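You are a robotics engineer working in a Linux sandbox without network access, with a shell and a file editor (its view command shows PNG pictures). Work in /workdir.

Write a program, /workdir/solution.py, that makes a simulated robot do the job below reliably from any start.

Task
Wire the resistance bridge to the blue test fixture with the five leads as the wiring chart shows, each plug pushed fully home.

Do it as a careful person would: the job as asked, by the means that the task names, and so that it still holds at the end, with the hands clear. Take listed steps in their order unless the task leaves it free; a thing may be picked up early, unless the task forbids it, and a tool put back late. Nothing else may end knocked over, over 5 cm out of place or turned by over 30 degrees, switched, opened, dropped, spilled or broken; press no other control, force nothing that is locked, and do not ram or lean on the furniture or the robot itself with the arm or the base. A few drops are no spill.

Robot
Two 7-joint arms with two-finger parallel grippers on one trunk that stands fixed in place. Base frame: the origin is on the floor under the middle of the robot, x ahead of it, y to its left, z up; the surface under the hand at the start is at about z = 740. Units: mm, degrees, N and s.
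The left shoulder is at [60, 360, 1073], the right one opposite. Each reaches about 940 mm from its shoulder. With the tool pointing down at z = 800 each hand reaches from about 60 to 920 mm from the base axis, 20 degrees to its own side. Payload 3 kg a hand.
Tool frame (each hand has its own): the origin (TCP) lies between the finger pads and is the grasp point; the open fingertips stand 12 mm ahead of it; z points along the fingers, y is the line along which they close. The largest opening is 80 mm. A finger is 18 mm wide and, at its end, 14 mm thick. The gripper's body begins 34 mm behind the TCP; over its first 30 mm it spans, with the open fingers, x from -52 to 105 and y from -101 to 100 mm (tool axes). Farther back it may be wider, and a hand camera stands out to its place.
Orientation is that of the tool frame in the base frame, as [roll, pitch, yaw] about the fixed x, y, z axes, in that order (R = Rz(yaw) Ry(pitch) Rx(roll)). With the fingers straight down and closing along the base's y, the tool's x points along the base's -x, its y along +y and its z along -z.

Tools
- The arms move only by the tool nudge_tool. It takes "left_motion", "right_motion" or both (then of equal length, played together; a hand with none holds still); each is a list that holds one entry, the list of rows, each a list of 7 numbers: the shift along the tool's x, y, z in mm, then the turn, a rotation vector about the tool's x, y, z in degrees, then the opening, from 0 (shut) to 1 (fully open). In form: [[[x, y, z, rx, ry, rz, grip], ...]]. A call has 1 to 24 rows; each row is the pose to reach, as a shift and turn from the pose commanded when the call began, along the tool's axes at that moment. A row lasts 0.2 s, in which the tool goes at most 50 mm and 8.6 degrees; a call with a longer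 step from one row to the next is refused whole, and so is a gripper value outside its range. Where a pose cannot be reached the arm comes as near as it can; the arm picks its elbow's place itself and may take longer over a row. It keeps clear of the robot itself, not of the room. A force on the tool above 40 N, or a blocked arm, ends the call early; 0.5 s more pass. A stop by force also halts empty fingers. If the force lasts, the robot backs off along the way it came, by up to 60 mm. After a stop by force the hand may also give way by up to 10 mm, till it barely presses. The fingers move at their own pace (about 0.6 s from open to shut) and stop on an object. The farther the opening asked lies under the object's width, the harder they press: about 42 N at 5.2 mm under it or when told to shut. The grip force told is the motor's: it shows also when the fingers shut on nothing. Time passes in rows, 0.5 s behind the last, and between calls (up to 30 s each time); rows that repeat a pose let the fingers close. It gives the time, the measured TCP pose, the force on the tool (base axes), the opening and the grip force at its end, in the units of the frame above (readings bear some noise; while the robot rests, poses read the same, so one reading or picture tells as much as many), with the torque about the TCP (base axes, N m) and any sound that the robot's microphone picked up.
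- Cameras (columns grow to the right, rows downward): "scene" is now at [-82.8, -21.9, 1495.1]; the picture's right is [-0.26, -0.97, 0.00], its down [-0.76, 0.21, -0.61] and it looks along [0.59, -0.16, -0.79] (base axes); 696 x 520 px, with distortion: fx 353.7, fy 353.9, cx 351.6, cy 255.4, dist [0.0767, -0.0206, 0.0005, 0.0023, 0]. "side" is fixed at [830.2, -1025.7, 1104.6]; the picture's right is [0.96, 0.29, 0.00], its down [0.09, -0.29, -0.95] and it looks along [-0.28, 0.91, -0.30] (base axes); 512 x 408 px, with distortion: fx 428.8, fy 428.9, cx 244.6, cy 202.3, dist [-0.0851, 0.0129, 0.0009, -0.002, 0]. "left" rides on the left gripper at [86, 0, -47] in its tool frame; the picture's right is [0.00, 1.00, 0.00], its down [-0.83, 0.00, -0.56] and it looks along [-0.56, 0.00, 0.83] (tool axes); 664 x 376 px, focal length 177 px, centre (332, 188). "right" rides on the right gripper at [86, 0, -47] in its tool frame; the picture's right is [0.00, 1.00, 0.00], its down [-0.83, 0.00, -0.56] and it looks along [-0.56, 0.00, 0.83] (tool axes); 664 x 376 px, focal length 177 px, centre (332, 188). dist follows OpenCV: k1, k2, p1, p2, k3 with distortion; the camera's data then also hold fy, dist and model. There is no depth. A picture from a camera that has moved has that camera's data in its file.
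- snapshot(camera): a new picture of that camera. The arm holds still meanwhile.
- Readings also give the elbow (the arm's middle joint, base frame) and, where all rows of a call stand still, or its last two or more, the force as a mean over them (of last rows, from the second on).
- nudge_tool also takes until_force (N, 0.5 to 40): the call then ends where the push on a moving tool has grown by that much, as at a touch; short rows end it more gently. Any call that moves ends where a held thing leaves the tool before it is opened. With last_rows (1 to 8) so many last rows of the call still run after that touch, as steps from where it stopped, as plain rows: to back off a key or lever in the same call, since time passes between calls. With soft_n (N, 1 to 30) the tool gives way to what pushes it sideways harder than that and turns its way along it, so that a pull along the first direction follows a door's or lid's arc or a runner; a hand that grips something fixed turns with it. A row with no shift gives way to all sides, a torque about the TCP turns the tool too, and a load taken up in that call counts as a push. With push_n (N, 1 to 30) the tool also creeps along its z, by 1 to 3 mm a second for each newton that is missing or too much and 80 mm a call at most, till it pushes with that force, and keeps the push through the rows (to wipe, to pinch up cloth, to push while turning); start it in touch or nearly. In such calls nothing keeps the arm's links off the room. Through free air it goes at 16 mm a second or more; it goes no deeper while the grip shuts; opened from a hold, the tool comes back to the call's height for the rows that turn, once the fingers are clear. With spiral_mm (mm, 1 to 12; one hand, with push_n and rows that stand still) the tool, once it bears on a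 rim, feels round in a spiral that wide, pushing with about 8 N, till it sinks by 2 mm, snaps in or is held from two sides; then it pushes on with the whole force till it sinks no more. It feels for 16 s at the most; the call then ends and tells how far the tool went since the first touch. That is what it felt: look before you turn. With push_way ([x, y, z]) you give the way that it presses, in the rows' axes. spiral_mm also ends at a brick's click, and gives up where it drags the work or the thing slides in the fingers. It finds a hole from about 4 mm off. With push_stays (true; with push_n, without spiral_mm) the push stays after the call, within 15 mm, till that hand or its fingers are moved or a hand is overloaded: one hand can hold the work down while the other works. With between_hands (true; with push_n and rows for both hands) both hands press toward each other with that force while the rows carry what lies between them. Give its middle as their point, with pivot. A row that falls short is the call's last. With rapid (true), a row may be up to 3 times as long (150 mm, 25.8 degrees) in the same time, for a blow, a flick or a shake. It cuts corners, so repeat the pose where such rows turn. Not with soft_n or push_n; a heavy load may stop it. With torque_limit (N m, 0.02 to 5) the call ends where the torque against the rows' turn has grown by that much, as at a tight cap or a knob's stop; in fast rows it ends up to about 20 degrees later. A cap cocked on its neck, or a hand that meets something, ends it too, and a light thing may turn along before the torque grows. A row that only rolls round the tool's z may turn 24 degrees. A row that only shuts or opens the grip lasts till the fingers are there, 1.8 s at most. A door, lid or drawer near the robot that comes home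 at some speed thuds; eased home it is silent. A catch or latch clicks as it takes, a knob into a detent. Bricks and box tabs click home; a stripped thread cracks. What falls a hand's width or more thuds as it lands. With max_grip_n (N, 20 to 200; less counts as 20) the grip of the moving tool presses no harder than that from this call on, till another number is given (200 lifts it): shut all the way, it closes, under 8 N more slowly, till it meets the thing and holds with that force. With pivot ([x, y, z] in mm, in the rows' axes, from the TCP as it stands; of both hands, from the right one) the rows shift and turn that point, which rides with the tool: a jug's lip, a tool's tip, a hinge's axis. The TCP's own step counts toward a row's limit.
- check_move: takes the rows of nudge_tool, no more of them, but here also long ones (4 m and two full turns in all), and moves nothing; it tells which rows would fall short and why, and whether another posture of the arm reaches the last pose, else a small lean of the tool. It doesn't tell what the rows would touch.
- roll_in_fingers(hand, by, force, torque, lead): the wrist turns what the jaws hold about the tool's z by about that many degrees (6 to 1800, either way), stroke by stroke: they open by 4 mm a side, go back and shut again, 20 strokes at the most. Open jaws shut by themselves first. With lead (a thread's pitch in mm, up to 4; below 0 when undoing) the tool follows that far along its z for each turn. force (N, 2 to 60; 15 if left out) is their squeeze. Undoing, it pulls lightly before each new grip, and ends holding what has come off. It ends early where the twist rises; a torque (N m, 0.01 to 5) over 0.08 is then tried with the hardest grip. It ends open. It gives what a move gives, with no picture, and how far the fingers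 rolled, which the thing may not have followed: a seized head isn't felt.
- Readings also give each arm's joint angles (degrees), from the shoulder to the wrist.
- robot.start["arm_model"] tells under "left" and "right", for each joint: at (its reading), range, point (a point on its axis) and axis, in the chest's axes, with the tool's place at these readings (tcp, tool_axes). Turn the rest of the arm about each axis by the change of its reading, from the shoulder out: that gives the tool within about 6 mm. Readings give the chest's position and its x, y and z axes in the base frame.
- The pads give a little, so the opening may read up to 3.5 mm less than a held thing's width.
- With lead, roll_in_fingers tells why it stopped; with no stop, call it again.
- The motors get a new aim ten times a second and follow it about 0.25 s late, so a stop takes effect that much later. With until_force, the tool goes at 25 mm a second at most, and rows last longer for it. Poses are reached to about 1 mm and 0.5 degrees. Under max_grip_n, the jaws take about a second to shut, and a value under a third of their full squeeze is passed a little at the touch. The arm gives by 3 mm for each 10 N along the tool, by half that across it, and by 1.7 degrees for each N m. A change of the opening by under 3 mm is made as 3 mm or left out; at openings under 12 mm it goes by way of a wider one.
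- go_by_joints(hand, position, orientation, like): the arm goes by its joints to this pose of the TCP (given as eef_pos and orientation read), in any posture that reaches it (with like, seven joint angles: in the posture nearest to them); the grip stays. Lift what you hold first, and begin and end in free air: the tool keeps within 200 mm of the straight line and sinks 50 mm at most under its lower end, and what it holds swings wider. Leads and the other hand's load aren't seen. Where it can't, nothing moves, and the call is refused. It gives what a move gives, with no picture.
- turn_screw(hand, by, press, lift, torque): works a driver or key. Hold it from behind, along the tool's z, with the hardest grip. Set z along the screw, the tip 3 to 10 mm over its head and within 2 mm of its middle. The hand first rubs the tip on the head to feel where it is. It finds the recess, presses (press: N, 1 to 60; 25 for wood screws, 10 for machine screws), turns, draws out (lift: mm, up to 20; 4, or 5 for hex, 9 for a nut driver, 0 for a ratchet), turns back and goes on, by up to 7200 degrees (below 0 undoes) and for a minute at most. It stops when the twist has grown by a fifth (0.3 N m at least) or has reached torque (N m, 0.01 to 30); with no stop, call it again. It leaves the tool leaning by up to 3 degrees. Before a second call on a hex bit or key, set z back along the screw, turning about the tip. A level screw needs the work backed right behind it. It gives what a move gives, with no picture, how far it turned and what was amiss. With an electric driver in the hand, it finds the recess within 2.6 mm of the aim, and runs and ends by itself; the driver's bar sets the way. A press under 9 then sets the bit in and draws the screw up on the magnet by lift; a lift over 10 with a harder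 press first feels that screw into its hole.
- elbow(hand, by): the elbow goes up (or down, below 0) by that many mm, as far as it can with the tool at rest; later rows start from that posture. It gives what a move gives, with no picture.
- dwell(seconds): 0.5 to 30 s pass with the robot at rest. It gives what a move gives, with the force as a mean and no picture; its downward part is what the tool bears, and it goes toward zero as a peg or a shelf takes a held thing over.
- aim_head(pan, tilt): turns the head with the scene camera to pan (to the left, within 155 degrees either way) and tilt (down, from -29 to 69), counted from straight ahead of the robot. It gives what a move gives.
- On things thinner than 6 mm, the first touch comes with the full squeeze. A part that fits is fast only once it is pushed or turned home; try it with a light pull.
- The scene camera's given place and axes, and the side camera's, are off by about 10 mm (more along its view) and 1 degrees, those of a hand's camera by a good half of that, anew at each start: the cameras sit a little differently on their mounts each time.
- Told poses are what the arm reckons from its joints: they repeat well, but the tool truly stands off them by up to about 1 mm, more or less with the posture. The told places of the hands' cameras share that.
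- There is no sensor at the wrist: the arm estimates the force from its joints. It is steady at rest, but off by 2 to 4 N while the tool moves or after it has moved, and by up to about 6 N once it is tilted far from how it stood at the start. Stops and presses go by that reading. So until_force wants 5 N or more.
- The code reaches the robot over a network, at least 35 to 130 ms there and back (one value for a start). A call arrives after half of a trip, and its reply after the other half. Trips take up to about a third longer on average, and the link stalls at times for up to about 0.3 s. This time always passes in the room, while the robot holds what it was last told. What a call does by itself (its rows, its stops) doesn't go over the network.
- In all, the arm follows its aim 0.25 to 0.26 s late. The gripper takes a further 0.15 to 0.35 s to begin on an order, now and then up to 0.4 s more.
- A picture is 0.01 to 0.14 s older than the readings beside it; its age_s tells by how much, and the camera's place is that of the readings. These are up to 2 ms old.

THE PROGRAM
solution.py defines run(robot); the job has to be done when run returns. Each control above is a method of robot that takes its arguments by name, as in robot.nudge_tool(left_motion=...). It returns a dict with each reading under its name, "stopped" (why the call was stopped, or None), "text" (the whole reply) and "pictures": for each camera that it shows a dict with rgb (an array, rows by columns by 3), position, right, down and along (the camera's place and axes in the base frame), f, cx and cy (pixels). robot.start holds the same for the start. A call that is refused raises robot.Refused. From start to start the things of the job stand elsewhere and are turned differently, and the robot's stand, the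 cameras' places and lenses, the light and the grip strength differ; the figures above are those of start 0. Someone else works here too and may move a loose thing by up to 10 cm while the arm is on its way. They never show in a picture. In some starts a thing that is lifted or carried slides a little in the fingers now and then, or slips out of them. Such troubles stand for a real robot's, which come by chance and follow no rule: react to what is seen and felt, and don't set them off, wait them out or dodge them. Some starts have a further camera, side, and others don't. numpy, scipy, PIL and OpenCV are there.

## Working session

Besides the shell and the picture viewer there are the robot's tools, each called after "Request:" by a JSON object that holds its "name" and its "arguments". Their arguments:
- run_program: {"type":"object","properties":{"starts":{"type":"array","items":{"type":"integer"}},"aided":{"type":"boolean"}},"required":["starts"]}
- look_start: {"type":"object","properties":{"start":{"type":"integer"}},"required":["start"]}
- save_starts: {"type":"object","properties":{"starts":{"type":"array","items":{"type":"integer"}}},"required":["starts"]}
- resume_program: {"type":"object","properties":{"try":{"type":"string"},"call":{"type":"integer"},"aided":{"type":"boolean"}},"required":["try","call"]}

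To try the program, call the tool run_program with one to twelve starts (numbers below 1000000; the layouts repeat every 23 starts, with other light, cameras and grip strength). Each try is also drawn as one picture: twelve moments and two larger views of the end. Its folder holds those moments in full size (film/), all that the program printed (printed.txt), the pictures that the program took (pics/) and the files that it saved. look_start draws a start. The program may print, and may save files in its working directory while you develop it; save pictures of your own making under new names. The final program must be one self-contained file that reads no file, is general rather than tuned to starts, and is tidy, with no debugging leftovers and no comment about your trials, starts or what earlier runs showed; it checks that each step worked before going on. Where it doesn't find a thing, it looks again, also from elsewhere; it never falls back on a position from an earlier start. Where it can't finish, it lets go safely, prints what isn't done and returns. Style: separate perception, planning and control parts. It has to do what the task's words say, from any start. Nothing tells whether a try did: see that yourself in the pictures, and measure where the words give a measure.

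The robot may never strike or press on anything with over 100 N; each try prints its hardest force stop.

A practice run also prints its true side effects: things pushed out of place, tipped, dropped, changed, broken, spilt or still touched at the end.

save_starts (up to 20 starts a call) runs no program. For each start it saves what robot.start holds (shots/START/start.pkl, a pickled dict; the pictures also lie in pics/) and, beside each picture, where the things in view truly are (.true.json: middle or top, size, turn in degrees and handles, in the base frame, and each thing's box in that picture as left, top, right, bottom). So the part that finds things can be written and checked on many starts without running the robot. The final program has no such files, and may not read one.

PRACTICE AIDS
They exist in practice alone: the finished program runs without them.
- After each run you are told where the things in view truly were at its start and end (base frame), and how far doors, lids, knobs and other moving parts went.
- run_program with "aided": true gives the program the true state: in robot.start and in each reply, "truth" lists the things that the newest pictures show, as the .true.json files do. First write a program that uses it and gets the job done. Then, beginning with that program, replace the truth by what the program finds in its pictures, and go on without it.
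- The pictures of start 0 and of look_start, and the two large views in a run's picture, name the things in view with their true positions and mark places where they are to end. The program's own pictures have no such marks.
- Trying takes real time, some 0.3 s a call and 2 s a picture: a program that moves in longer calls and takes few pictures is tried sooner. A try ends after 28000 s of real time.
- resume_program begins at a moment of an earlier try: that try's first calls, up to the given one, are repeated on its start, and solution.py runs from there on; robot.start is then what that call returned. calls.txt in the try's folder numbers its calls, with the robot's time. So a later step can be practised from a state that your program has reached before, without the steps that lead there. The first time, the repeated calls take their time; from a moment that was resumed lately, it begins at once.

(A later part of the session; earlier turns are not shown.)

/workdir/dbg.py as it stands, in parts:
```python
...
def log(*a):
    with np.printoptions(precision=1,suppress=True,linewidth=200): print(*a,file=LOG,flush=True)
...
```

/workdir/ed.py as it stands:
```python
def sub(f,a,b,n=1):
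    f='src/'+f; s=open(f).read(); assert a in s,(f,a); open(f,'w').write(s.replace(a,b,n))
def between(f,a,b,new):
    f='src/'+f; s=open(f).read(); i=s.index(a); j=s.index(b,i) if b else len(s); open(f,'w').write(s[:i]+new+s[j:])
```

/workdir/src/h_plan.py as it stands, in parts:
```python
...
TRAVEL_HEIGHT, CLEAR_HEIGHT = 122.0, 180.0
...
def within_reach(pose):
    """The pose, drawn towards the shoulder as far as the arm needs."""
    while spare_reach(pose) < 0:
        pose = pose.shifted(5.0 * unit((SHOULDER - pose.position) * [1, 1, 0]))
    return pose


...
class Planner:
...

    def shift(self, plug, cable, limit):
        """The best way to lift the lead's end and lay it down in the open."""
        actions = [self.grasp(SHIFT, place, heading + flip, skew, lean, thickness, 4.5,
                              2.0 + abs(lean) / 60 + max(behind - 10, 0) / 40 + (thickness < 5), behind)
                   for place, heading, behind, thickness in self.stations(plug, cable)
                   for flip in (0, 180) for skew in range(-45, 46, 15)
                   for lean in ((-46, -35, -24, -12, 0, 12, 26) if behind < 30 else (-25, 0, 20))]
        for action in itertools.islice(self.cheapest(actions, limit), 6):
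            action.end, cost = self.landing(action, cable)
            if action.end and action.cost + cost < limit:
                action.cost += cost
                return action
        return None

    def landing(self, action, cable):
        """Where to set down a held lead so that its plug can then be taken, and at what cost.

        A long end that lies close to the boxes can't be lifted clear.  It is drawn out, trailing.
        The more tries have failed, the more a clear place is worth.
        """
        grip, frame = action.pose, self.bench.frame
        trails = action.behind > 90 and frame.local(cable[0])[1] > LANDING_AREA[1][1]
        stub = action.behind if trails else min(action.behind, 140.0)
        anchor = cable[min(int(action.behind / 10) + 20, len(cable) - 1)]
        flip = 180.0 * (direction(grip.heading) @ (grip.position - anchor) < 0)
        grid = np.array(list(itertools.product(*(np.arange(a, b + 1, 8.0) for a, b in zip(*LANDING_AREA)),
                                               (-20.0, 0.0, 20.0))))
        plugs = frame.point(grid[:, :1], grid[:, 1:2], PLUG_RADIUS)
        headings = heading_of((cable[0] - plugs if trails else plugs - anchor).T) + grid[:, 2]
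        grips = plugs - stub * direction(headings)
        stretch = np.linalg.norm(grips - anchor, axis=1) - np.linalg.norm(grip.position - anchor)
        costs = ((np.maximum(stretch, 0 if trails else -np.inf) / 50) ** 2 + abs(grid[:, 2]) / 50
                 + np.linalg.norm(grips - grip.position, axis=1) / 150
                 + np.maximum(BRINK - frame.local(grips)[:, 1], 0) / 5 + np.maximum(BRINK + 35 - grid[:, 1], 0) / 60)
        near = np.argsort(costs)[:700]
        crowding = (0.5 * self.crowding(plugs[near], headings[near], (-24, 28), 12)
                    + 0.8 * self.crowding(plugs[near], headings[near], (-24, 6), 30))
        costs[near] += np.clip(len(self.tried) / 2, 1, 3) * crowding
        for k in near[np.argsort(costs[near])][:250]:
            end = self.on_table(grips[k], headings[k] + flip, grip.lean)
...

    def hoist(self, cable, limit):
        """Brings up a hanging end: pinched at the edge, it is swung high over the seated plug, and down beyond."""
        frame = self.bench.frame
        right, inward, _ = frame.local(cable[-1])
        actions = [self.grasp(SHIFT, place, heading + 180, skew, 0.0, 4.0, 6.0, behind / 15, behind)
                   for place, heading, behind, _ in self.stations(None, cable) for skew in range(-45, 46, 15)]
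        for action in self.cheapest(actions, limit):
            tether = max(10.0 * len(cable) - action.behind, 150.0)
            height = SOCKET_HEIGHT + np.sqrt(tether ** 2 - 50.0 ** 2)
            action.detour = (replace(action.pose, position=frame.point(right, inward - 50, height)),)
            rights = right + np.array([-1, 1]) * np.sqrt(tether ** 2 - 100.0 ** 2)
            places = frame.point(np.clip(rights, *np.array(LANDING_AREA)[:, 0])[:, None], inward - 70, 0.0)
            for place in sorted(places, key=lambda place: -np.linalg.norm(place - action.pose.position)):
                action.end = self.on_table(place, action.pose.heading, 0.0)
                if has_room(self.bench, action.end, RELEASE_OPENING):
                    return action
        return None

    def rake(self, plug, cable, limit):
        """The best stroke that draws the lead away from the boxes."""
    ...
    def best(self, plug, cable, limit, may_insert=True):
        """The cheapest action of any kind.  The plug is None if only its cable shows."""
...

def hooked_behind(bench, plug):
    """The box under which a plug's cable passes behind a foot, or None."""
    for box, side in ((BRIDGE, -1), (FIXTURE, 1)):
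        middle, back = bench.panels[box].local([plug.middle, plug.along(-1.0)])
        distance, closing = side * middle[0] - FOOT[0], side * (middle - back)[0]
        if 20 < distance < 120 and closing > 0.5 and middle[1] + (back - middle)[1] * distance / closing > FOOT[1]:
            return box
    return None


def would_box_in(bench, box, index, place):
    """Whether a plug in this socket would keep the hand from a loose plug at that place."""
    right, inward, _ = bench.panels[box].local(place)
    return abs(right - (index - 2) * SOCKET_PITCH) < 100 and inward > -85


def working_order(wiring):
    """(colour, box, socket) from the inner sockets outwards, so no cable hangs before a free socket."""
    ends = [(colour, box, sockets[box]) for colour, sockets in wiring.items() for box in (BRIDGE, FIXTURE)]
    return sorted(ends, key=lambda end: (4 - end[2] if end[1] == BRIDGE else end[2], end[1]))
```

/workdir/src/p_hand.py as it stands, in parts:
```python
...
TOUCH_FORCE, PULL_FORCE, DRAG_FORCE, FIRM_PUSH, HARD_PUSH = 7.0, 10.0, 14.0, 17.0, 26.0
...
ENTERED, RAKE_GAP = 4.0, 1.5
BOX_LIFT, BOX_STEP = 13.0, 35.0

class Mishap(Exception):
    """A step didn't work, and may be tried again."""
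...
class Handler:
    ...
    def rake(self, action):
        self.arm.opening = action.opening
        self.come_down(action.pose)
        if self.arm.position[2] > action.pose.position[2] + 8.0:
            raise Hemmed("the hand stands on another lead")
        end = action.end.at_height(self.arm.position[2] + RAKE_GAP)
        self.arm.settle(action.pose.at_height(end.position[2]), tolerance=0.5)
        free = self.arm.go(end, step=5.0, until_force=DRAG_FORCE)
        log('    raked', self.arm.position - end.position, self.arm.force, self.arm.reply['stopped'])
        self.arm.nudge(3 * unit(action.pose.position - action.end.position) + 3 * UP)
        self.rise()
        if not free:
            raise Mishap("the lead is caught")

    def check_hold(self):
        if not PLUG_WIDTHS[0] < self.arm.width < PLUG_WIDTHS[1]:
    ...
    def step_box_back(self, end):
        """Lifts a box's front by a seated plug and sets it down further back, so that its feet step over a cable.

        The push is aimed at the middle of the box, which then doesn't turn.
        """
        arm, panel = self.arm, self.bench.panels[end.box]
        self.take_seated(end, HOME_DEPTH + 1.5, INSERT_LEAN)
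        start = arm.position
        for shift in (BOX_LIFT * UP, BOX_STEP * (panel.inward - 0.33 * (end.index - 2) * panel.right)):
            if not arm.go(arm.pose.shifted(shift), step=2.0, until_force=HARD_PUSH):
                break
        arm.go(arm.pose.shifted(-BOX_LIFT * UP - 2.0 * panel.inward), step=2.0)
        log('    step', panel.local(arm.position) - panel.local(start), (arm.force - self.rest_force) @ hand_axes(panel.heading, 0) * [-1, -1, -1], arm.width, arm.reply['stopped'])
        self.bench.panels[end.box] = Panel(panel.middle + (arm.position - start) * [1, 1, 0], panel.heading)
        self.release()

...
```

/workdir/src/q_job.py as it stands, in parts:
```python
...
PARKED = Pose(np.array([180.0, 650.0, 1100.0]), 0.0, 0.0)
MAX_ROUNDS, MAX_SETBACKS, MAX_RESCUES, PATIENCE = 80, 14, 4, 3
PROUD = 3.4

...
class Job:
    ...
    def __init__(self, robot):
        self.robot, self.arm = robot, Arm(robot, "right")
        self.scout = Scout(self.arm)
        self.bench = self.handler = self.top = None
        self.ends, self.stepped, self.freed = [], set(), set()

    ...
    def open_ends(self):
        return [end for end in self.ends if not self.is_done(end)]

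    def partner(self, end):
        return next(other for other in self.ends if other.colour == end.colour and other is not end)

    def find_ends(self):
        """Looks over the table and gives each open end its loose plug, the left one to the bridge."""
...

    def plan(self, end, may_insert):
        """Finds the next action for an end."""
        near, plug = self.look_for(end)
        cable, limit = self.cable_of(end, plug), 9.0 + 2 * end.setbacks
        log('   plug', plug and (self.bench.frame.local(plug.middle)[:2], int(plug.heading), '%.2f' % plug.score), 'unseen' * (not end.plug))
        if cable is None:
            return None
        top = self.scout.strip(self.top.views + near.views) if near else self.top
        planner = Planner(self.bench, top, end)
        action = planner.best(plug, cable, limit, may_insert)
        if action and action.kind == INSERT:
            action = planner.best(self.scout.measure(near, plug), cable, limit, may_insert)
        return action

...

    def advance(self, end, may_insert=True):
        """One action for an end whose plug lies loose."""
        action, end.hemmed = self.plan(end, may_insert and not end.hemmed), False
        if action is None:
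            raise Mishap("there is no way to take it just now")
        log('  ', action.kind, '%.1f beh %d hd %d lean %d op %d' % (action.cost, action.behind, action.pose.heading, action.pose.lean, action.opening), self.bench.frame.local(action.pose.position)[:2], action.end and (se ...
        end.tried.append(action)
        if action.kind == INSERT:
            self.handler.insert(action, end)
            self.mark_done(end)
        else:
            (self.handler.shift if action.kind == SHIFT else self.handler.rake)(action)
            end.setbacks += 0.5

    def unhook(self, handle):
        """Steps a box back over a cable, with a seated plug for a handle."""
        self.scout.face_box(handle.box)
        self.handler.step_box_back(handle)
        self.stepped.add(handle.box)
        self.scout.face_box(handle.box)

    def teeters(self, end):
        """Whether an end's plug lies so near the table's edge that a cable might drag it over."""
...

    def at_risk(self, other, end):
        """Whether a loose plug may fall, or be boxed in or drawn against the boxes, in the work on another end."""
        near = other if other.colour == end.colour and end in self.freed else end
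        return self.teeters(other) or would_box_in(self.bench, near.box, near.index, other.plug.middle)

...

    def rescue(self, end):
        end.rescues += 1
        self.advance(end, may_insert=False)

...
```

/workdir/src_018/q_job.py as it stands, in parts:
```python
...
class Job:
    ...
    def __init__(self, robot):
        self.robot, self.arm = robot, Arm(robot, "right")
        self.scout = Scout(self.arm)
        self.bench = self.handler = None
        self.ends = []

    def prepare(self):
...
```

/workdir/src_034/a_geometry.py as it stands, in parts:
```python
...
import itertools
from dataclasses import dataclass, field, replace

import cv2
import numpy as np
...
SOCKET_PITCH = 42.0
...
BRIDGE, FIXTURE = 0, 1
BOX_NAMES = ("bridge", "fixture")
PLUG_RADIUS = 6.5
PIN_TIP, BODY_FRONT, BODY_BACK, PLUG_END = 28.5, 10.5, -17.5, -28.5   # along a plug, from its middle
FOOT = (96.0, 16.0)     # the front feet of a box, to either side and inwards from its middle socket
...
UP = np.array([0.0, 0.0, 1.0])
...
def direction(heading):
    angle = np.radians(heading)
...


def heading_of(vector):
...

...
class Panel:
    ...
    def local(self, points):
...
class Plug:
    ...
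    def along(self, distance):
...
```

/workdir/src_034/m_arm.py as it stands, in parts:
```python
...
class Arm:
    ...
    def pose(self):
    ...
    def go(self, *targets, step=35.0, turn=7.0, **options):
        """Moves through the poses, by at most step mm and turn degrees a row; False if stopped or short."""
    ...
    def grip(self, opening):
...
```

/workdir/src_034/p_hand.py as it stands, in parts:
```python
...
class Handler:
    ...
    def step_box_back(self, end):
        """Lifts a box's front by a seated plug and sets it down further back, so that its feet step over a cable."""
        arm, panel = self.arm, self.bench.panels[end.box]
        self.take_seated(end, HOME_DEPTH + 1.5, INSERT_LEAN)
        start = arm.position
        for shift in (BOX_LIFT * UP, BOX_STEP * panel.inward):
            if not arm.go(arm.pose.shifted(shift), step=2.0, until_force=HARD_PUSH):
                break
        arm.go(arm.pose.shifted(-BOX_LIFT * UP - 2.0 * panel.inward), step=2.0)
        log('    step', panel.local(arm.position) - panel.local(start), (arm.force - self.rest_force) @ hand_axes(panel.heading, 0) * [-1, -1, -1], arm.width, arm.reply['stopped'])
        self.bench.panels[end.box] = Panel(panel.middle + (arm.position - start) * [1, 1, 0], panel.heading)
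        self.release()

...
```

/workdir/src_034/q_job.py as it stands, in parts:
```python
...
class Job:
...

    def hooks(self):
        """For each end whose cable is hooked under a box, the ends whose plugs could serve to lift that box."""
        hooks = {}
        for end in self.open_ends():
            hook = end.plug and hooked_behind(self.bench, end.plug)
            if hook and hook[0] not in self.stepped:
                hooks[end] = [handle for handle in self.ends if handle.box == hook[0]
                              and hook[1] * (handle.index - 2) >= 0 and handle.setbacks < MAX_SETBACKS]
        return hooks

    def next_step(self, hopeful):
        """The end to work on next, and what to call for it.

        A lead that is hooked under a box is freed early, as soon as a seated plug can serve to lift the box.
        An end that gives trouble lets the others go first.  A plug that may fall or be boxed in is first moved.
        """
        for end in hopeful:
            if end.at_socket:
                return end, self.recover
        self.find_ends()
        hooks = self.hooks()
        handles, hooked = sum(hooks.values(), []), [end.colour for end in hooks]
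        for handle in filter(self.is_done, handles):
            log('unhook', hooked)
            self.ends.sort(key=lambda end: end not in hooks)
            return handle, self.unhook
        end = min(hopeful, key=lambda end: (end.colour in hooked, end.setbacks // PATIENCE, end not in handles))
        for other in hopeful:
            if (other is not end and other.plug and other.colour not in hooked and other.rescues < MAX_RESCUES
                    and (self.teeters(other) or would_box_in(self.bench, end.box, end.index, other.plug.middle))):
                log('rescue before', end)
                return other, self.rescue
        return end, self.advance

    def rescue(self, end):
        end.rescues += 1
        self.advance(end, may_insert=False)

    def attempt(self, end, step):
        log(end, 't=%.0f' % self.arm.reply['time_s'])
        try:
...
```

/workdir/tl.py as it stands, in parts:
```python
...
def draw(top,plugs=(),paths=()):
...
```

View /workdir/v/a.png

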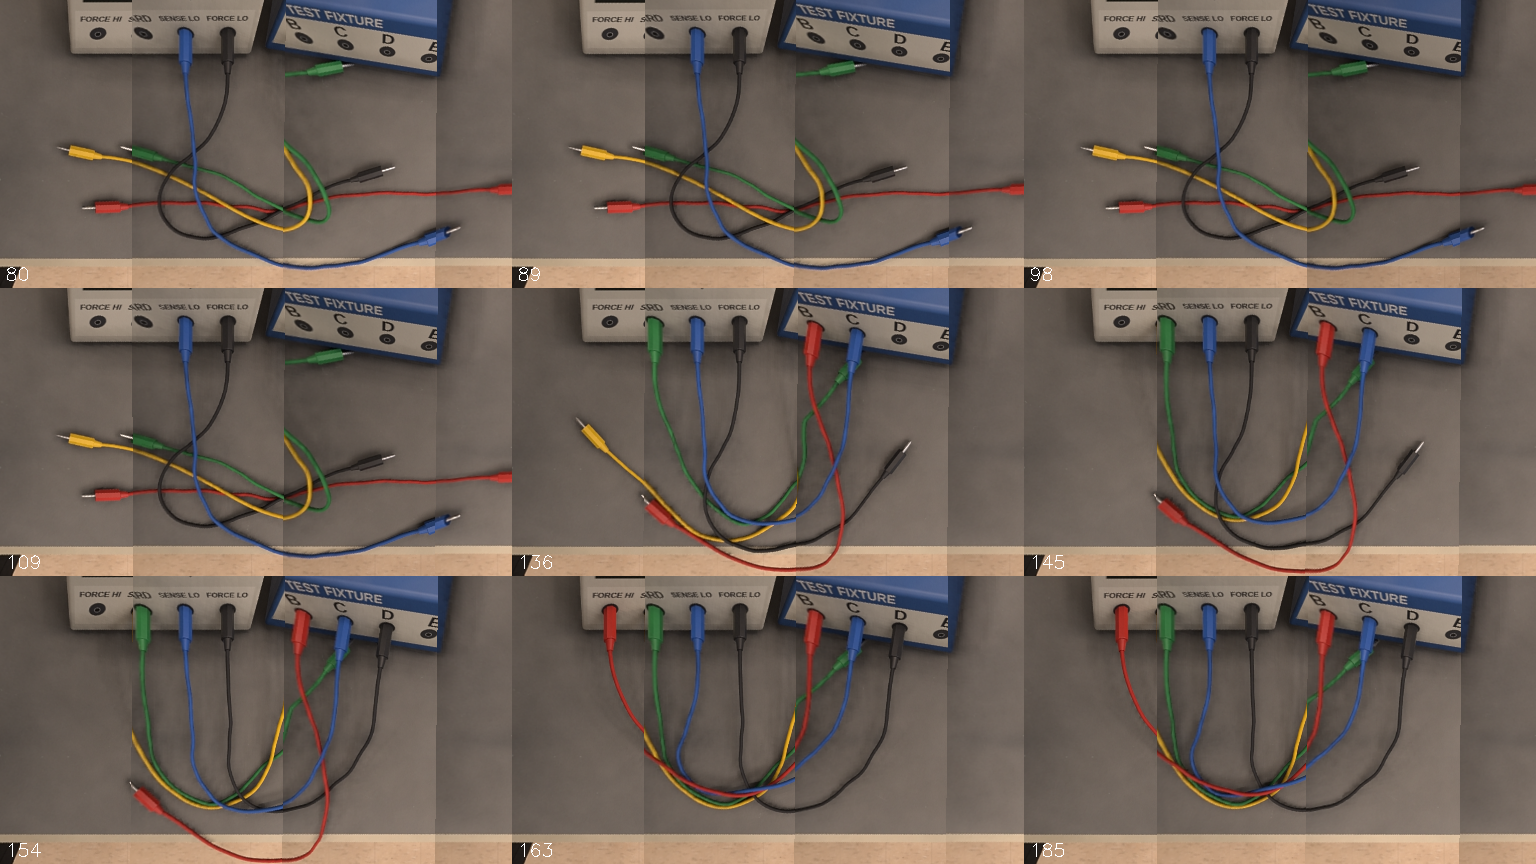

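```bash
cd /workdir && cat > /tmp/p1.py <<'E'
from ed import *
sub('p_hand.py','''        """Lifts a box's front by a seated plug and sets it down further back, so that its feet step over a cable.

        The push is aimed at the middle of the box, which then doesn't turn.
        """
''','''        """Lifts a box's front by a seated plug and sets it down further back, so that its feet step over a cable."""
''')
sub('p_hand.py','BOX_STEP * (panel.inward - 0.33 * (end.index - 2) * panel.right))','BOX_STEP * panel.inward)')
sub('p_hand.py','BOX_LIFT, BOX_STEP = 13.0, 35.0','BOX_LIFT, BOX_STEP = 14.0, 42.0')
sub('p_hand.py','''        if not free:
            raise Mishap("the lead is caught")

    def check_hold''','''        if stroke < 35.0:
            raise Mishap("the lead is caught")

    def check_hold''')
sub('p_hand.py','''        free = self.arm.go(end, step=5.0, until_force=DRAG_FORCE)
''','''        self.arm.go(end, step=5.0, until_force=DRAG_FORCE)
        stroke = np.linalg.norm(self.arm.position - action.pose.position)
''')
between('h_plan.py','def hooked_behind(bench, plug):','def would_box_in','''def hooked_behind(bench, plug):
    """The box under which a plug's cable passes behind the outer foot, or None."""
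    for box, side in OUTER_SIDE.items():
        middle, back = bench.panels[box].local([plug.middle, plug.along(-1.0)])
        distance, closing = side * middle[0] - FOOT[0], side * (middle - back)[0]
        if 20 < distance < 120 and closing > 0.5 and middle[1] + (back - middle)[1] * distance / closing > FOOT[1]:
            return box
    return None


def outside(bench, box, index, place):
    """How far a place lies beyond a socket, towards the outer side of its box."""
    return OUTER_SIDE[box] * (bench.panels[box].local(place)[0] - (index - 2) * SOCKET_PITCH)


''')
sub('h_plan.py','''    right, inward, _ = bench.panels[box].local(place)
    return abs(right - (index - 2) * SOCKET_PITCH) < 100 and inward > -85
''','''    return abs(outside(bench, box, index, place)) < 100 and bench.panels[box].local(place)[1] > -85
''')
sub('h_plan.py','key=lambda end: (4 - end[2] if end[1] == BRIDGE else end[2], end[1]))','key=lambda end: (OUTER_SIDE[end[1]] * (end[2] - 2), end[1]))')
sub('a_geometry.py','BOX_NAMES = ("bridge", "fixture")\n','BOX_NAMES = ("bridge", "fixture")\nOUTER_SIDE = {BRIDGE: -1, FIXTURE: 1}       # the side of each box that is turned away from the other\n')
sub('h_plan.py','''    def shift(self, plug, cable, limit):
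        """The best way to lift the lead's end and lay it down in the open."""''','''    def shift(self, plug, cable, limit, pull=0.0):
        """The best way to lift the lead's end and lay it down in the open, pulling the lead along by so much."""''')
sub('h_plan.py','self.landing(action, cable)','self.landing(action, cable, pull)')
sub('h_plan.py','def landing(self, action, cable):','def landing(self, action, cable, pull):')
sub('h_plan.py','anchor = cable[min(int(action.behind / 10) + 20, len(cable) - 1)]','anchor = cable[-1 if pull else min(int(action.behind / 10) + 20, len(cable) - 1)]')
sub('h_plan.py','np.linalg.norm(grip.position - anchor)\n','np.linalg.norm(grip.position - anchor) - pull\n')
sub('h_plan.py','''    def hoist(self, cable, limit):''','''    def draw(self, plug, cable, limit, length):
        """Draws the whole lead along by this length, and lays its end down part of the way back."""
        action = self.shift(plug, cable, limit, pull=length / 2)
        if action is None:
            return self.rake(plug, cable, limit)
        span = 10.0 * (len(cable) - 1) - PLUG_END - action.behind + length
        far = cable[-1] + span * direction(heading_of(action.end.position - cable[-1])) + TRAVEL_HEIGHT * UP
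        action.detour = (within_reach(replace(action.end, position=far)),)
        return action

    def hoist(self, cable, limit):''')
# the job
sub('a_geometry.py','from dataclasses import dataclass, field, replace\n','from dataclasses import dataclass, field, replace\nfrom functools import partial\n')
sub('q_job.py','self.ends, self.stepped, self.freed = [], set(), set()','self.ends = []\n        self.freed = {}     # each end whose lead was hooked under a box, with the plug by which the box was lifted')
sub('q_job.py','def plan(self, end, may_insert):','def plan(self, end, may_insert, pull):')
sub('q_job.py','''        action = planner.best(plug, cable, limit, may_insert)
        if action and''','''        action = planner.draw(plug, cable, limit, pull) if pull else planner.best(plug, cable, limit, may_insert)
        if action and''')
sub('q_job.py','def advance(self, end, may_insert=True):','def advance(self, end, may_insert=True, pull=0.0):')
sub('q_job.py','self.plan(end, may_insert and not end.hemmed)','self.plan(end, may_insert and not end.hemmed, pull)')
sub('q_job.py','''    def unhook(self, handle):
        """Steps a box back over a cable, with a seated plug for a handle."""''','''    def unhook(self, handle, hooked):
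        """Steps a box back over the cable of a hooked end, with a seated plug for a handle."""''')
sub('q_job.py','self.stepped.add(handle.box)','self.freed[hooked] = handle')
between('q_job.py','    def at_risk(self, other, end):','    def rescue(self, end):','''    def hooks(self):
        """For each end whose cable is hooked under a box, the ends whose plugs could serve to lift that box."""
        hooks, stepped = {}, [handle.box for handle in self.freed.values()]
        for end in self.open_ends():
            box = end.plug and hooked_behind(self.bench, end.plug)
            if box is not None and box not in stepped:
                hooks[end] = [handle for handle in self.ends if handle.box == box and handle.setbacks < MAX_SETBACKS
                              and OUTER_SIDE[box] * (handle.index - 2) >= 0]
        return hooks

    def freeing_step(self, hooks):
        """Lifts a box over a hooked lead; then draws the lead out under the handle, lest it wind round that."""
        for end, handles in hooks.items():
            for handle in filter(self.is_done, handles):
                log('unhook', end)
                return handle, partial(self.unhook, hooked=end)
        for end, handle in self.freed.items():
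            other = self.partner(end)
            if end.plug and other.plug and other.setbacks < MAX_DRAWS:
                beyond = outside(self.bench, handle.box, handle.index, end.plug.middle)
                if beyond > -ELBOW_ROOM / 2:
                    log('draw', beyond)
                    return other, partial(self.advance, pull=beyond + ELBOW_ROOM)
        return None

    def next_step(self, hopeful):
        """The end to work on next, and what to call for it.

        A hooked lead is freed and plugged in before others can bury it.  An end that gives trouble
        lets another go first.  A plug that may fall or be boxed in is first moved.
        """
        for end in hopeful:
            if end.at_socket:
                return end, self.recover
        self.find_ends()
        hooks = self.hooks()
        step = self.freeing_step(hooks)
        if step:
            return step
        hooked, urgent = [end.colour for end in hooks], sum(hooks.values(), list(self.freed))
        end = min(hopeful, key=lambda end: (end.colour in hooked, end.mishaps // PATIENCE, end not in urgent))
        for other in hopeful:
            if (other is not end and other.plug and other.colour not in hooked and other.rescues < MAX_RESCUES
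                    and (self.teeters(other) or would_box_in(self.bench, end.box, end.index, other.plug.middle))):
                log('rescue before', end)
                return other, self.rescue
        return end, self.advance

''')
sub('q_job.py','MAX_ROUNDS, MAX_SETBACKS, MAX_RESCUES, PATIENCE = 80, 14, 4, 3\nPROUD = 3.4','MAX_ROUNDS, MAX_SETBACKS, MAX_RESCUES, MAX_DRAWS, PATIENCE = 80, 14, 4, 4, 3\nPROUD = 3.4\nHAND_ROOM = 115.0       # beside a seated plug')
s=open('src/q_job.py').read().replace('ELBOW_ROOM','HAND_ROOM'); open('src/q_job.py','w').write(s)
E
PYTHONPATH=. python /tmp/p1.py && python final.py && python -c "import solution" && ./mk.sh dbg2.py && python -c "import solution" && grep -n "^class Plug" -B2 -A8 src/a_geometry.py
```

```text
1975 lines
150-
151-@dataclass
152:class Plug:
153-    """A loose plug: its middle, the heading of its pin, how well it was seen, and how far its pin dips."""
154-    colour: str
155-    middle: np.ndarray
156-    heading: float
157-    score: float = 0.0
158-    dip: float = 0.0
159-
160-    def along(self, distance):
```

Request:
{"name": "run_program", "arguments": {"starts": [201,247,270]}}

```text
start 201: the program ran to its end; ended at 1721 s after 1002 calls; force stops 0; side effects: none; picture: runs/036_start201/film.png
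truly, at the start (base frame, mm): blue test lead middle [590.0, -299.0, 744.0]; blue banana plug middle [402.0, -142.0, 746.0], turned 29.0 degrees; blue banana plug middle [799.0, -436.0, 746.0], turned 43.0 degrees; red test lead middle [556.0, -251.0, 742.0]; red banana plug middle [379.0, -65.0, 746.0], turned 41.0 degrees; red banana plug middle [726.0, -442.0, 746.0], turned 43.0 degrees; black test lead middle [563.0, -191.0, 742.0]; black banana plug middle [381.0, -9.0, 746.0], turned 45.0 degrees; black banana plug middle [745.0, -371.0, 746.0], turned 46.0 degrees; yellow test lead middle [582.0, -147.0, 742.0]; yellow banana plug middle [391.0, 25.0, 746.0], turned 48.0 degrees; yellow banana plug middle [772.0, -318.0, 746.0], turned 48.0 degrees; green test lead middle [662.0, -71.0, 742.0]; green banana plug middle [509.0, 135.0, 747.0], turned 37.0 degrees; green banana plug middle [814.0, -277.0, 746.0], turned 37.0 degrees; resistance bridge middle [643.0, 47.0, 792.0], turned -45.0 degrees
truly, at the end (base frame, mm): blue test lead middle [605.0, -183.0, 757.0]; blue banana plug middle [638.0, -17.0, 780.0], turned -49.0 degrees; blue banana plug middle [774.0, -192.0, 780.0], turned 134.0 degrees; red test lead middle [563.0, -116.0, 761.0]; red banana plug middle [554.0, 77.0, 780.0], turned -49.0 degrees; red banana plug middle [744.0, -162.0, 780.0], turned 134.0 degrees; black test lead middle [635.0, -213.0, 756.0]; black banana plug middle [665.0, -49.0, 780.0], turned -49.0 degrees; black banana plug middle [803.0, -223.0, 780.0], turned 134.0 degrees; yellow test lead middle [579.0, -132.0, 754.0]; yellow banana plug middle [583.0, 46.0, 780.0], turned -49.0 degrees; yellow banana plug middle [716.0, -131.0, 780.0], turned 135.0 degrees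; green test lead middle [641.0, -184.0, 758.0]; green banana plug middle [610.0, 14.0, 780.0], turned -49.0 degrees; green banana plug middle [833.0, -252.0, 780.0], turned 134.0 degrees; test fixture middle [837.0, -131.0, 785.0], turned -46.0 degrees
Setback with the black lead to socket 4 of the fixture: a finger stands on another lead

start 247: the program ran to its end; ended at 1301 s after 795 calls; force stops 0; side effects: none; picture: runs/036_start247/film.png
truly, at the start (base frame, mm): blue test lead middle [590.0, -299.0, 744.0]; blue banana plug middle [402.0, -142.0, 746.0], turned 29.0 degrees; blue banana plug middle [799.0, -436.0, 746.0], turned 43.0 degrees; red test lead middle [556.0, -251.0, 742.0]; red banana plug middle [379.0, -65.0, 746.0], turned 41.0 degrees; red banana plug middle [726.0, -442.0, 746.0], turned 43.0 degrees; black test lead middle [563.0, -191.0, 742.0]; black banana plug middle [381.0, -9.0, 746.0], turned 45.0 degrees; black banana plug middle [745.0, -371.0, 746.0], turned 46.0 degrees; yellow test lead middle [582.0, -147.0, 742.0]; yellow banana plug middle [391.0, 25.0, 746.0], turned 48.0 degrees; yellow banana plug middle [772.0, -318.0, 746.0], turned 48.0 degrees; green test lead middle [662.0, -71.0, 742.0]; green banana plug middle [509.0, 135.0, 747.0], turned 37.0 degrees; green banana plug middle [814.0, -277.0, 746.0], turned 37.0 degrees; resistance bridge middle [643.0, 47.0, 792.0], turned -45.0 degrees
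truly, at the end (base frame, mm): blue test lead middle [596.0, -170.0, 763.0]; blue banana plug middle [635.0, -20.0, 780.0], turned -49.0 degrees; blue banana plug middle [773.0, -191.0, 780.0], turned 134.0 degrees; red test lead middle [562.0, -118.0, 762.0]; red banana plug middle [552.0, 74.0, 780.0], turned -48.0 degrees; red banana plug middle [744.0, -161.0, 780.0], turned 134.0 degrees; black test lead middle [632.0, -209.0, 758.0]; black banana plug middle [664.0, -51.0, 780.0], turned -49.0 degrees; black banana plug middle [803.0, -221.0, 780.0], turned 134.0 degrees; yellow test lead middle [553.0, -127.0, 755.0]; yellow banana plug middle [581.0, 43.0, 780.0], turned -49.0 degrees; yellow banana plug middle [715.0, -130.0, 780.0], turned 134.0 degrees; green test lead middle [642.0, -180.0, 760.0]; green banana plug middle [608.0, 12.0, 780.0], turned -48.0 degrees; green banana plug middle [832.0, -252.0, 780.0], turned 133.0 degrees; test fixture middle [837.0, -130.0, 785.0], turned -46.0 degrees
Setback with the blue lead to socket 3 of the fixture: the plug didn't go home
Setback with the black lead to socket 4 of the fixture: a finger stands on another lead

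start 270: the program ran to its end; ended at 1464 s after 997 calls; force stops 1, the hardest at 40 N; side effects: none; picture: runs/036_start270/film.png
truly, at the start (base frame, mm): blue test lead middle [590.0, -299.0, 744.0]; blue banana plug middle [402.0, -142.0, 746.0], turned 29.0 degrees; blue banana plug middle [799.0, -436.0, 746.0], turned 43.0 degrees; red test lead middle [556.0, -251.0, 742.0]; red banana plug middle [379.0, -65.0, 746.0], turned 41.0 degrees; red banana plug middle [726.0, -442.0, 746.0], turned 43.0 degrees; black test lead middle [563.0, -191.0, 742.0]; black banana plug middle [381.0, -9.0, 746.0], turned 45.0 degrees; black banana plug middle [745.0, -371.0, 746.0], turned 46.0 degrees; yellow test lead middle [582.0, -147.0, 742.0]; yellow banana plug middle [391.0, 25.0, 746.0], turned 48.0 degrees; yellow banana plug middle [772.0, -318.0, 746.0], turned 48.0 degrees; green test lead middle [662.0, -71.0, 742.0]; green banana plug middle [509.0, 135.0, 747.0], turned 37.0 degrees; green banana plug middle [814.0, -277.0, 746.0], turned 37.0 degrees; resistance bridge middle [643.0, 47.0, 792.0], turned -45.0 degrees
truly, at the end (base frame, mm): blue test lead middle [628.0, -212.0, 757.0]; blue banana plug middle [656.0, -47.0, 780.0], turned -36.0 degrees; blue banana plug middle [779.0, -187.0, 780.0], turned 133.0 degrees; red test lead middle [569.0, -154.0, 761.0]; red banana plug middle [555.0, 28.0, 780.0], turned -36.0 degrees; red banana plug middle [750.0, -156.0, 780.0], turned 133.0 degrees; black test lead middle [646.0, -227.0, 758.0]; black banana plug middle [689.0, -73.0, 780.0], turned -36.0 degrees; black banana plug middle [807.0, -218.0, 780.0], turned 133.0 degrees; yellow test lead middle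 [551.0, -122.0, 756.0]; yellow banana plug middle [588.0, 3.0, 780.0], turned -36.0 degrees; yellow banana plug middle [721.0, -126.0, 780.0], turned 133.0 degrees; green test lead middle [422.0, -11.0, 740.0]; green banana plug middle [621.0, -23.0, 780.0], turned 141.0 degrees; green banana plug middle [312.0, 62.0, 597.0], turned 34.0 degrees; resistance bridge middle [674.0, 48.0, 792.0], turned -36.0 degrees
Setback with the green lead to socket 5 of the fixture: the lead is caught, or has slipped
Setback with the green lead to socket 5 of the fixture: the lead is caught, or has slipped
Setback with the green lead to socket 3 of the bridge: the lead is caught, or has slipped
Setback with the black lead to socket 5 of the bridge: the plug didn't go home
Setback with the green lead to socket 5 of the fixture: there is no way to take it just now
Setback with the green lead to socket 5 of the fixture: there is no way to take it just now
Setback with the green lead to socket 5 of the fixture: there is no way to take it just now
Setback with the green lead to socket 5 of the fixture: there is no way to take it just now
Setback with the green lead to socket 5 of the fixture: there is no way to take it just now
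Setback with the green lead to socket 5 of the fixture: there is no way to take it just now
Setback with the green lead to socket 5 of the fixture: there is no way to take it just now
Setback with the green lead to socket 5 of the fixture: there is no way to take it just now
Setback with the green lead to socket 5 of the fixture: there is no way to take it just now
Setback with the green lead to socket 5 of the fixture: there is no way to take it just now
Setback with the green lead to socket 5 of the fixture: there is no way to take it just now
Setback with the green lead to socket 5 of the fixture: there is no way to take it just now
Not done: the green lead to socket 5 of the fixture
```

```bash
cd /workdir && grep -A62 "^unhook" runs/036_start270/log.txt | grep -v "push\|rock\|hangs\|  down" | cut -c1-135 | head -56; grep STOP runs/036_start270/log.txt | cut -c1-120; grep "^#p" runs/036_start270/log.txt | awk '{print NR-1,$1,$4,$8,$11}' | tr '\n' ';'; python t56.py 036_start270 3 4 5 6 7 8 9 10 11
```

```text
unhook the green lead to socket 3 of the bridge
#p28 c100 the yellow lead to socket 2 of the bridge t=148
    follow 0 0.89 [0. 0.] 0.0
    step [ 1.  41.9  3.4] [-13.9  -6.3  12.2] 11.7 None
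    follow 0 0.77 [ 0.9 -0.1] -4.0
draw 120.1298512856294
#p36 c126 the green lead to socket 5 of the fixture t=187
   plug (array([348. , -31.8]), -53, '0.89') 
   shift 8.9 beh 2 hd -98 lean -24 op 44 [346.1 -31.5] (array([ 401.6, -175.6]), -91)
    took 11.6 [-0.2  0.1 -0.9]
    shift stopped stopped in row 6 (right hand): the force on the tool changed by as much as was asked; the commanded pose now lies on 
   MISHAP the lead is caught, or has slipped
    follow 1 0.88 [-0.3  0. ] -0.3
    follow 0 0.80 [ 39.5 -19. ] 13.8
    follow 0 0.78 [-1.3  0. ] 0.3
draw 121.57373109500205
#p46 c166 the green lead to socket 5 of the fixture t=262
   plug (array([383.7, -25.2]), -73, '0.87') 
   shift 10.2 beh 10 hd -118 lean -24 op 44 [374.8 -20.6] (array([ 395.9, -170. ]), -89)
    took 12.1 [-1.   3.6 -1.1]
    shift stopped stopped in row 10 (right hand): the force on the tool changed by as much as was asked; the commanded pose now lies on
   MISHAP the lead is caught, or has slipped
   STOP c180 ['go', 'lay', 'let_go', 'attempt'] [-2.3  0.4  1. ] stopped in row 3 (right hand): the held thing left the tool; the comma
      SHORT  row 2 (row 2: joint 1 at its end (1 is at the shoulder); short by 2.0 mm and 8.0 degrees) [-161.1  -80.8  106.9   25.5   7
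    follow 1 0.88 [ 0. -0.] 0.0
    follow 0 0.78 [-1.9  0.4] 0.3
#p57 c207 the green lead to socket 3 of the bridge t=327
   plug (array([-120. ,    6.4]), 136, '0.91') 
   shift 4.1 beh -5 hd -43 lean 12 op 22 [-125.     6.3] (array([-129.3, -115.5]), -14)
    took 11.9 [-0.1 -0.4 -0.8]
    shift stopped stopped in row 6 (right hand): the force on the tool changed by as much as was asked; the commanded pose now lies on 
   MISHAP the lead is caught, or has slipped
    follow 1 0.88 [-0.1 -0. ] 0.0
    follow 0 0.86 [-5.4 -1.1] -1.5
#p66 c241 the green lead to socket 3 of the bridge t=384
   plug (array([-132.4,   -1.8]), 144, '0.82') 
   shift 2.9 beh -5 hd -35 lean 0 op 22 [-137.4   -2.7] (array([-153.8, -106.4]), -28)
    took 11.7 [ 0.1  0.2 -0.8]
#p77 c288 the green lead to socket 3 of the bridge t=470
   plug (array([-155.5, -103.9]), 117, '0.85') 
   measure 0.85 -> 0.81 dip -4.0 lift -0.4 [ 0.4 -1. ]
   insert 0.0 beh 10 hd 117 lean 28 op 25 [-144.9 -107.3] None
    took 11.6 [0.1 0.1 2.6]
    follow 0 0.88 [-0.2  0.4] 0.0
    enter 0.0 [-0.8 12.4  0.6] aim -0.4 False
   STOP c38 ['nudge', 'grip', 'take', 'shift'] [-1.7  0.6  1.6] stopped in row 1 (right hand): the force on the tool pas
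   STOP c180 ['go', 'lay', 'let_go', 'attempt'] [-2.3  0.4  1. ] stopped in row 3 (right hand): the held thing left the 
0 #p12 yellow 2 bridge;1 #p19 yellow 2 bridge;2 #p28 yellow 2 bridge;3 #p36 green 5 fixture;4 #p46 green 5 fixture;5 #p57 green 3 bridge;6 #p66 green 3 bridge;7 #p77 green 3 bridge;8 #p86 black 5 bridge;9 #p95 black 5 bridge;10 #p102 yellow 1 fixture;11 #p111 blue 4 bridge;12 #p120 red 2 fixture;13 #p129 blue 3 fixture;14 #p138 black 4 fixture;15 #p147 red 1 bridge;16 #p156 green 5 fixture;17 #p167 green 5 fixture;18 #p175 green 5 fixture;19 #p183 green 5 fixture;20 #p191 green 5 fixture;21 #p199 green 5 fixture;22 #p207 green 5 fixture;23 #p215 green 5 fixture;24 #p223 green 5 fixture;25 #p231 green 5 fixture;26 #p239 green 5 fixture;27 #p247 green 5 fixture;28 #p255 green 5 fixture;
```

View /workdir/v/a.png

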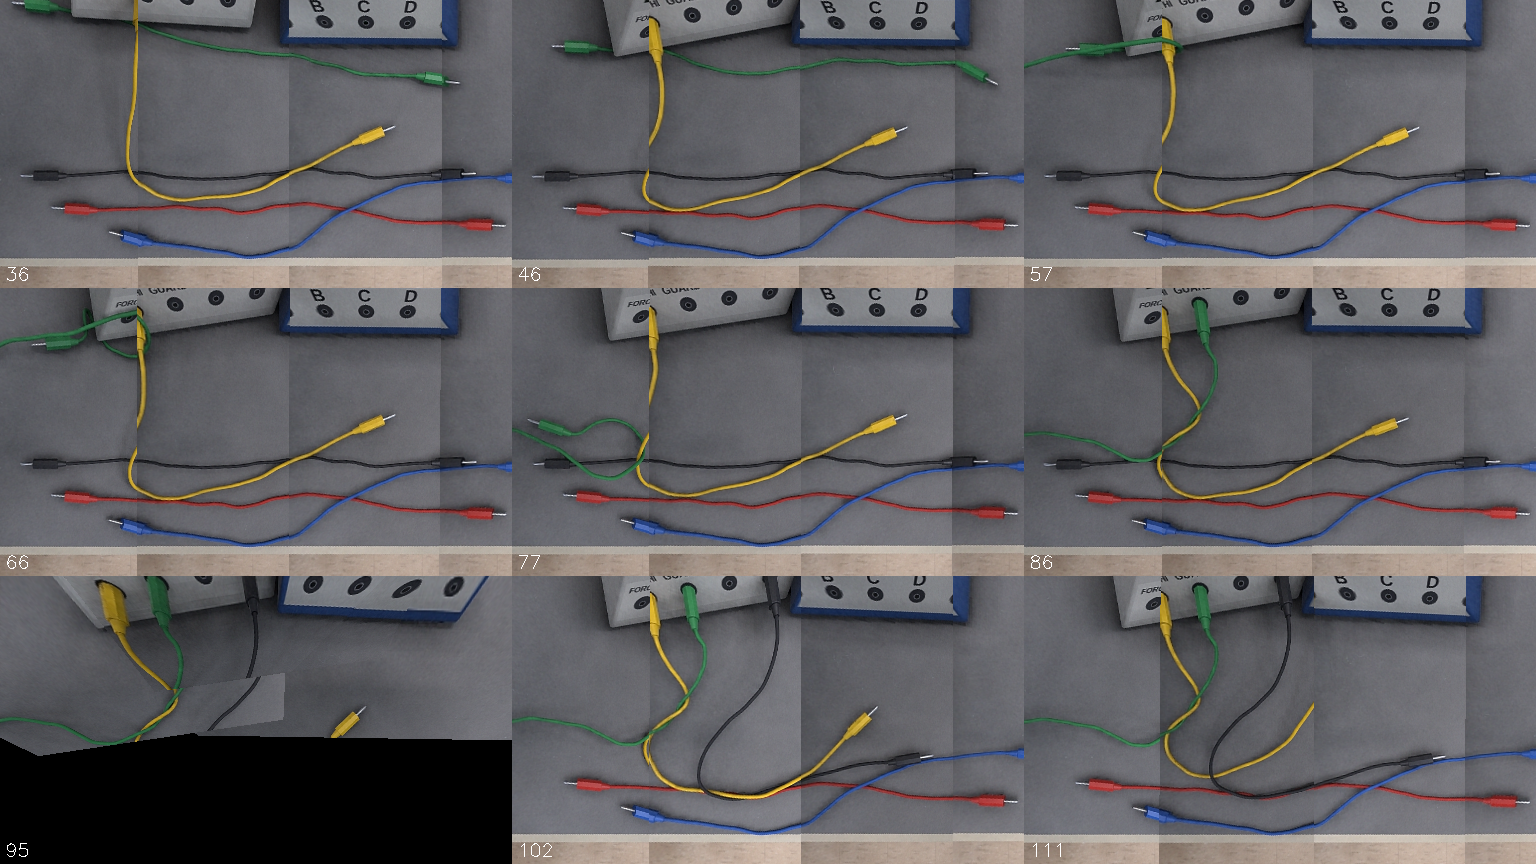

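```bash
cd /workdir && ls && wc -l src/*.py && cat final.py && cat mk.sh
```

```text
aid.py
base.py
cache
cal.pkl
chk.py
dbg.py
dbg2.py
e1.py
e10.py
e11.py
e12.py
e13.py
e14.py
e2.py
e3.py
e4.py
e5.py
e6.py
e7.py
e8.py
e9.py
ed.py
final.py
final_027.py
final_030.py
final_033.py
final_034.py
kin.py
lib.py
log.txt
mk.sh
mont.py
pics
pushes.py
res.py
res2.py
runs
shots
sl.sh
solution.py
src
src_018
src_020
src_026
src_027
src_030
src_033
src_034
start0
t1.py
t10.py
t11.py
t12.py
t13.py
t14.py
t15.py
t16.py
t17.py
t18.py
t19.py
t2.py
t20.py
t21.py
t22.py
t23.py
t24.py
t25.py
t26.py
t27.py
t28.py
t29.py
t3.py
t30.py
t31.py
t32.py
t33.py
t34.py
t35.py
t36.py
t37.py
t38.py
t39.py
t4.py
t40.py
t5.py
t50.py
t51.pkl
t51.py
t51_old.pkl
t52.pkl
t52.py
t52_201.pkl
t52_201b.pkl
t52_216.pkl
t53.py
t54.py
t55.py
t56.py
t6.py
t60.py
t61.pkl
t61.py
t62.py
t63.py
t64.py
t65.py
t66.py
t67.py
t68.py
t69.py
t7.py
t8.py
t9.py
tl.py
tr.sh
truthlib.py
v
views.py
  188 src/a_geometry.py
  172 src/b_sockets.py
  322 src/c_leads.py
  147 src/d_print.py
  346 src/h_plan.py
  127 src/m_arm.py
  160 src/n_scout.py
  273 src/p_hand.py
  258 src/q_job.py
 1993 total
import glob,re,ast,collections
src=''.join(open(f).read() for f in sorted(glob.glob('src/[a-y]_*.py')))
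lines=[l for l in src.split('\n') if not re.match(r'\s*log\(',l)]
src=re.sub(r'\n(?=\n# ={10,}\n# \w)','\n\n','\n'.join(lines))
src=re.sub(r'\n{4,}','\n\n\n',src).rstrip()+'\n'
tree=ast.parse(src)
assert 'log(' not in src.replace('np.log(','')
used=collections.Counter()
for n in ast.walk(tree):
    if isinstance(n,ast.Name) and isinstance(n.ctx,ast.Load): used[n.id]+=1
    if isinstance(n,ast.Attribute) and isinstance(n.ctx,ast.Load): used[n.attr]+=1
for n in ast.walk(tree):
    if isinstance(n,(ast.FunctionDef,ast.ClassDef)) and not used[n.name] and not n.name.startswith('__') and n.name!='run': print('unused def',n.name)
    if isinstance(n,ast.Attribute) and isinstance(n.ctx,ast.Store) and not used[n.attr]: print('unused attr',n.attr)
    if isinstance(n,ast.alias) and not used[n.asname or n.name]: print('unused import',n.name)
    if isinstance(n,ast.FunctionDef):
        loads={m.id for m in ast.walk(n) if isinstance(m,ast.Name) and isinstance(m.ctx,ast.Load)}
        for m in ast.walk(n):
            if isinstance(m,ast.Name) and isinstance(m.ctx,ast.Store) and m.id not in loads and m.id!='_': print('unused local',n.name,m.id)
            if isinstance(m,ast.arg) and m.arg not in loads and m.arg not in('self','cls'): print('unused arg',n.name,m.arg)
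for n in tree.body:
    if isinstance(n,ast.Assign):
        for m in ast.walk(n):
            if isinstance(m,ast.Name) and isinstance(m.ctx,ast.Store) and not used[m.id]: print('unused const',m.id)
for i,l in enumerate(src.split('\n'),1):
    if len(l)>120 or l!=l.rstrip(): print('line',i,len(l))
open('solution.py','w').write(src); print(src.count('\n'),'lines')
#!/bin/bash
cat src/[a-y]_*.py dbg.py "$@" > solution.py
```

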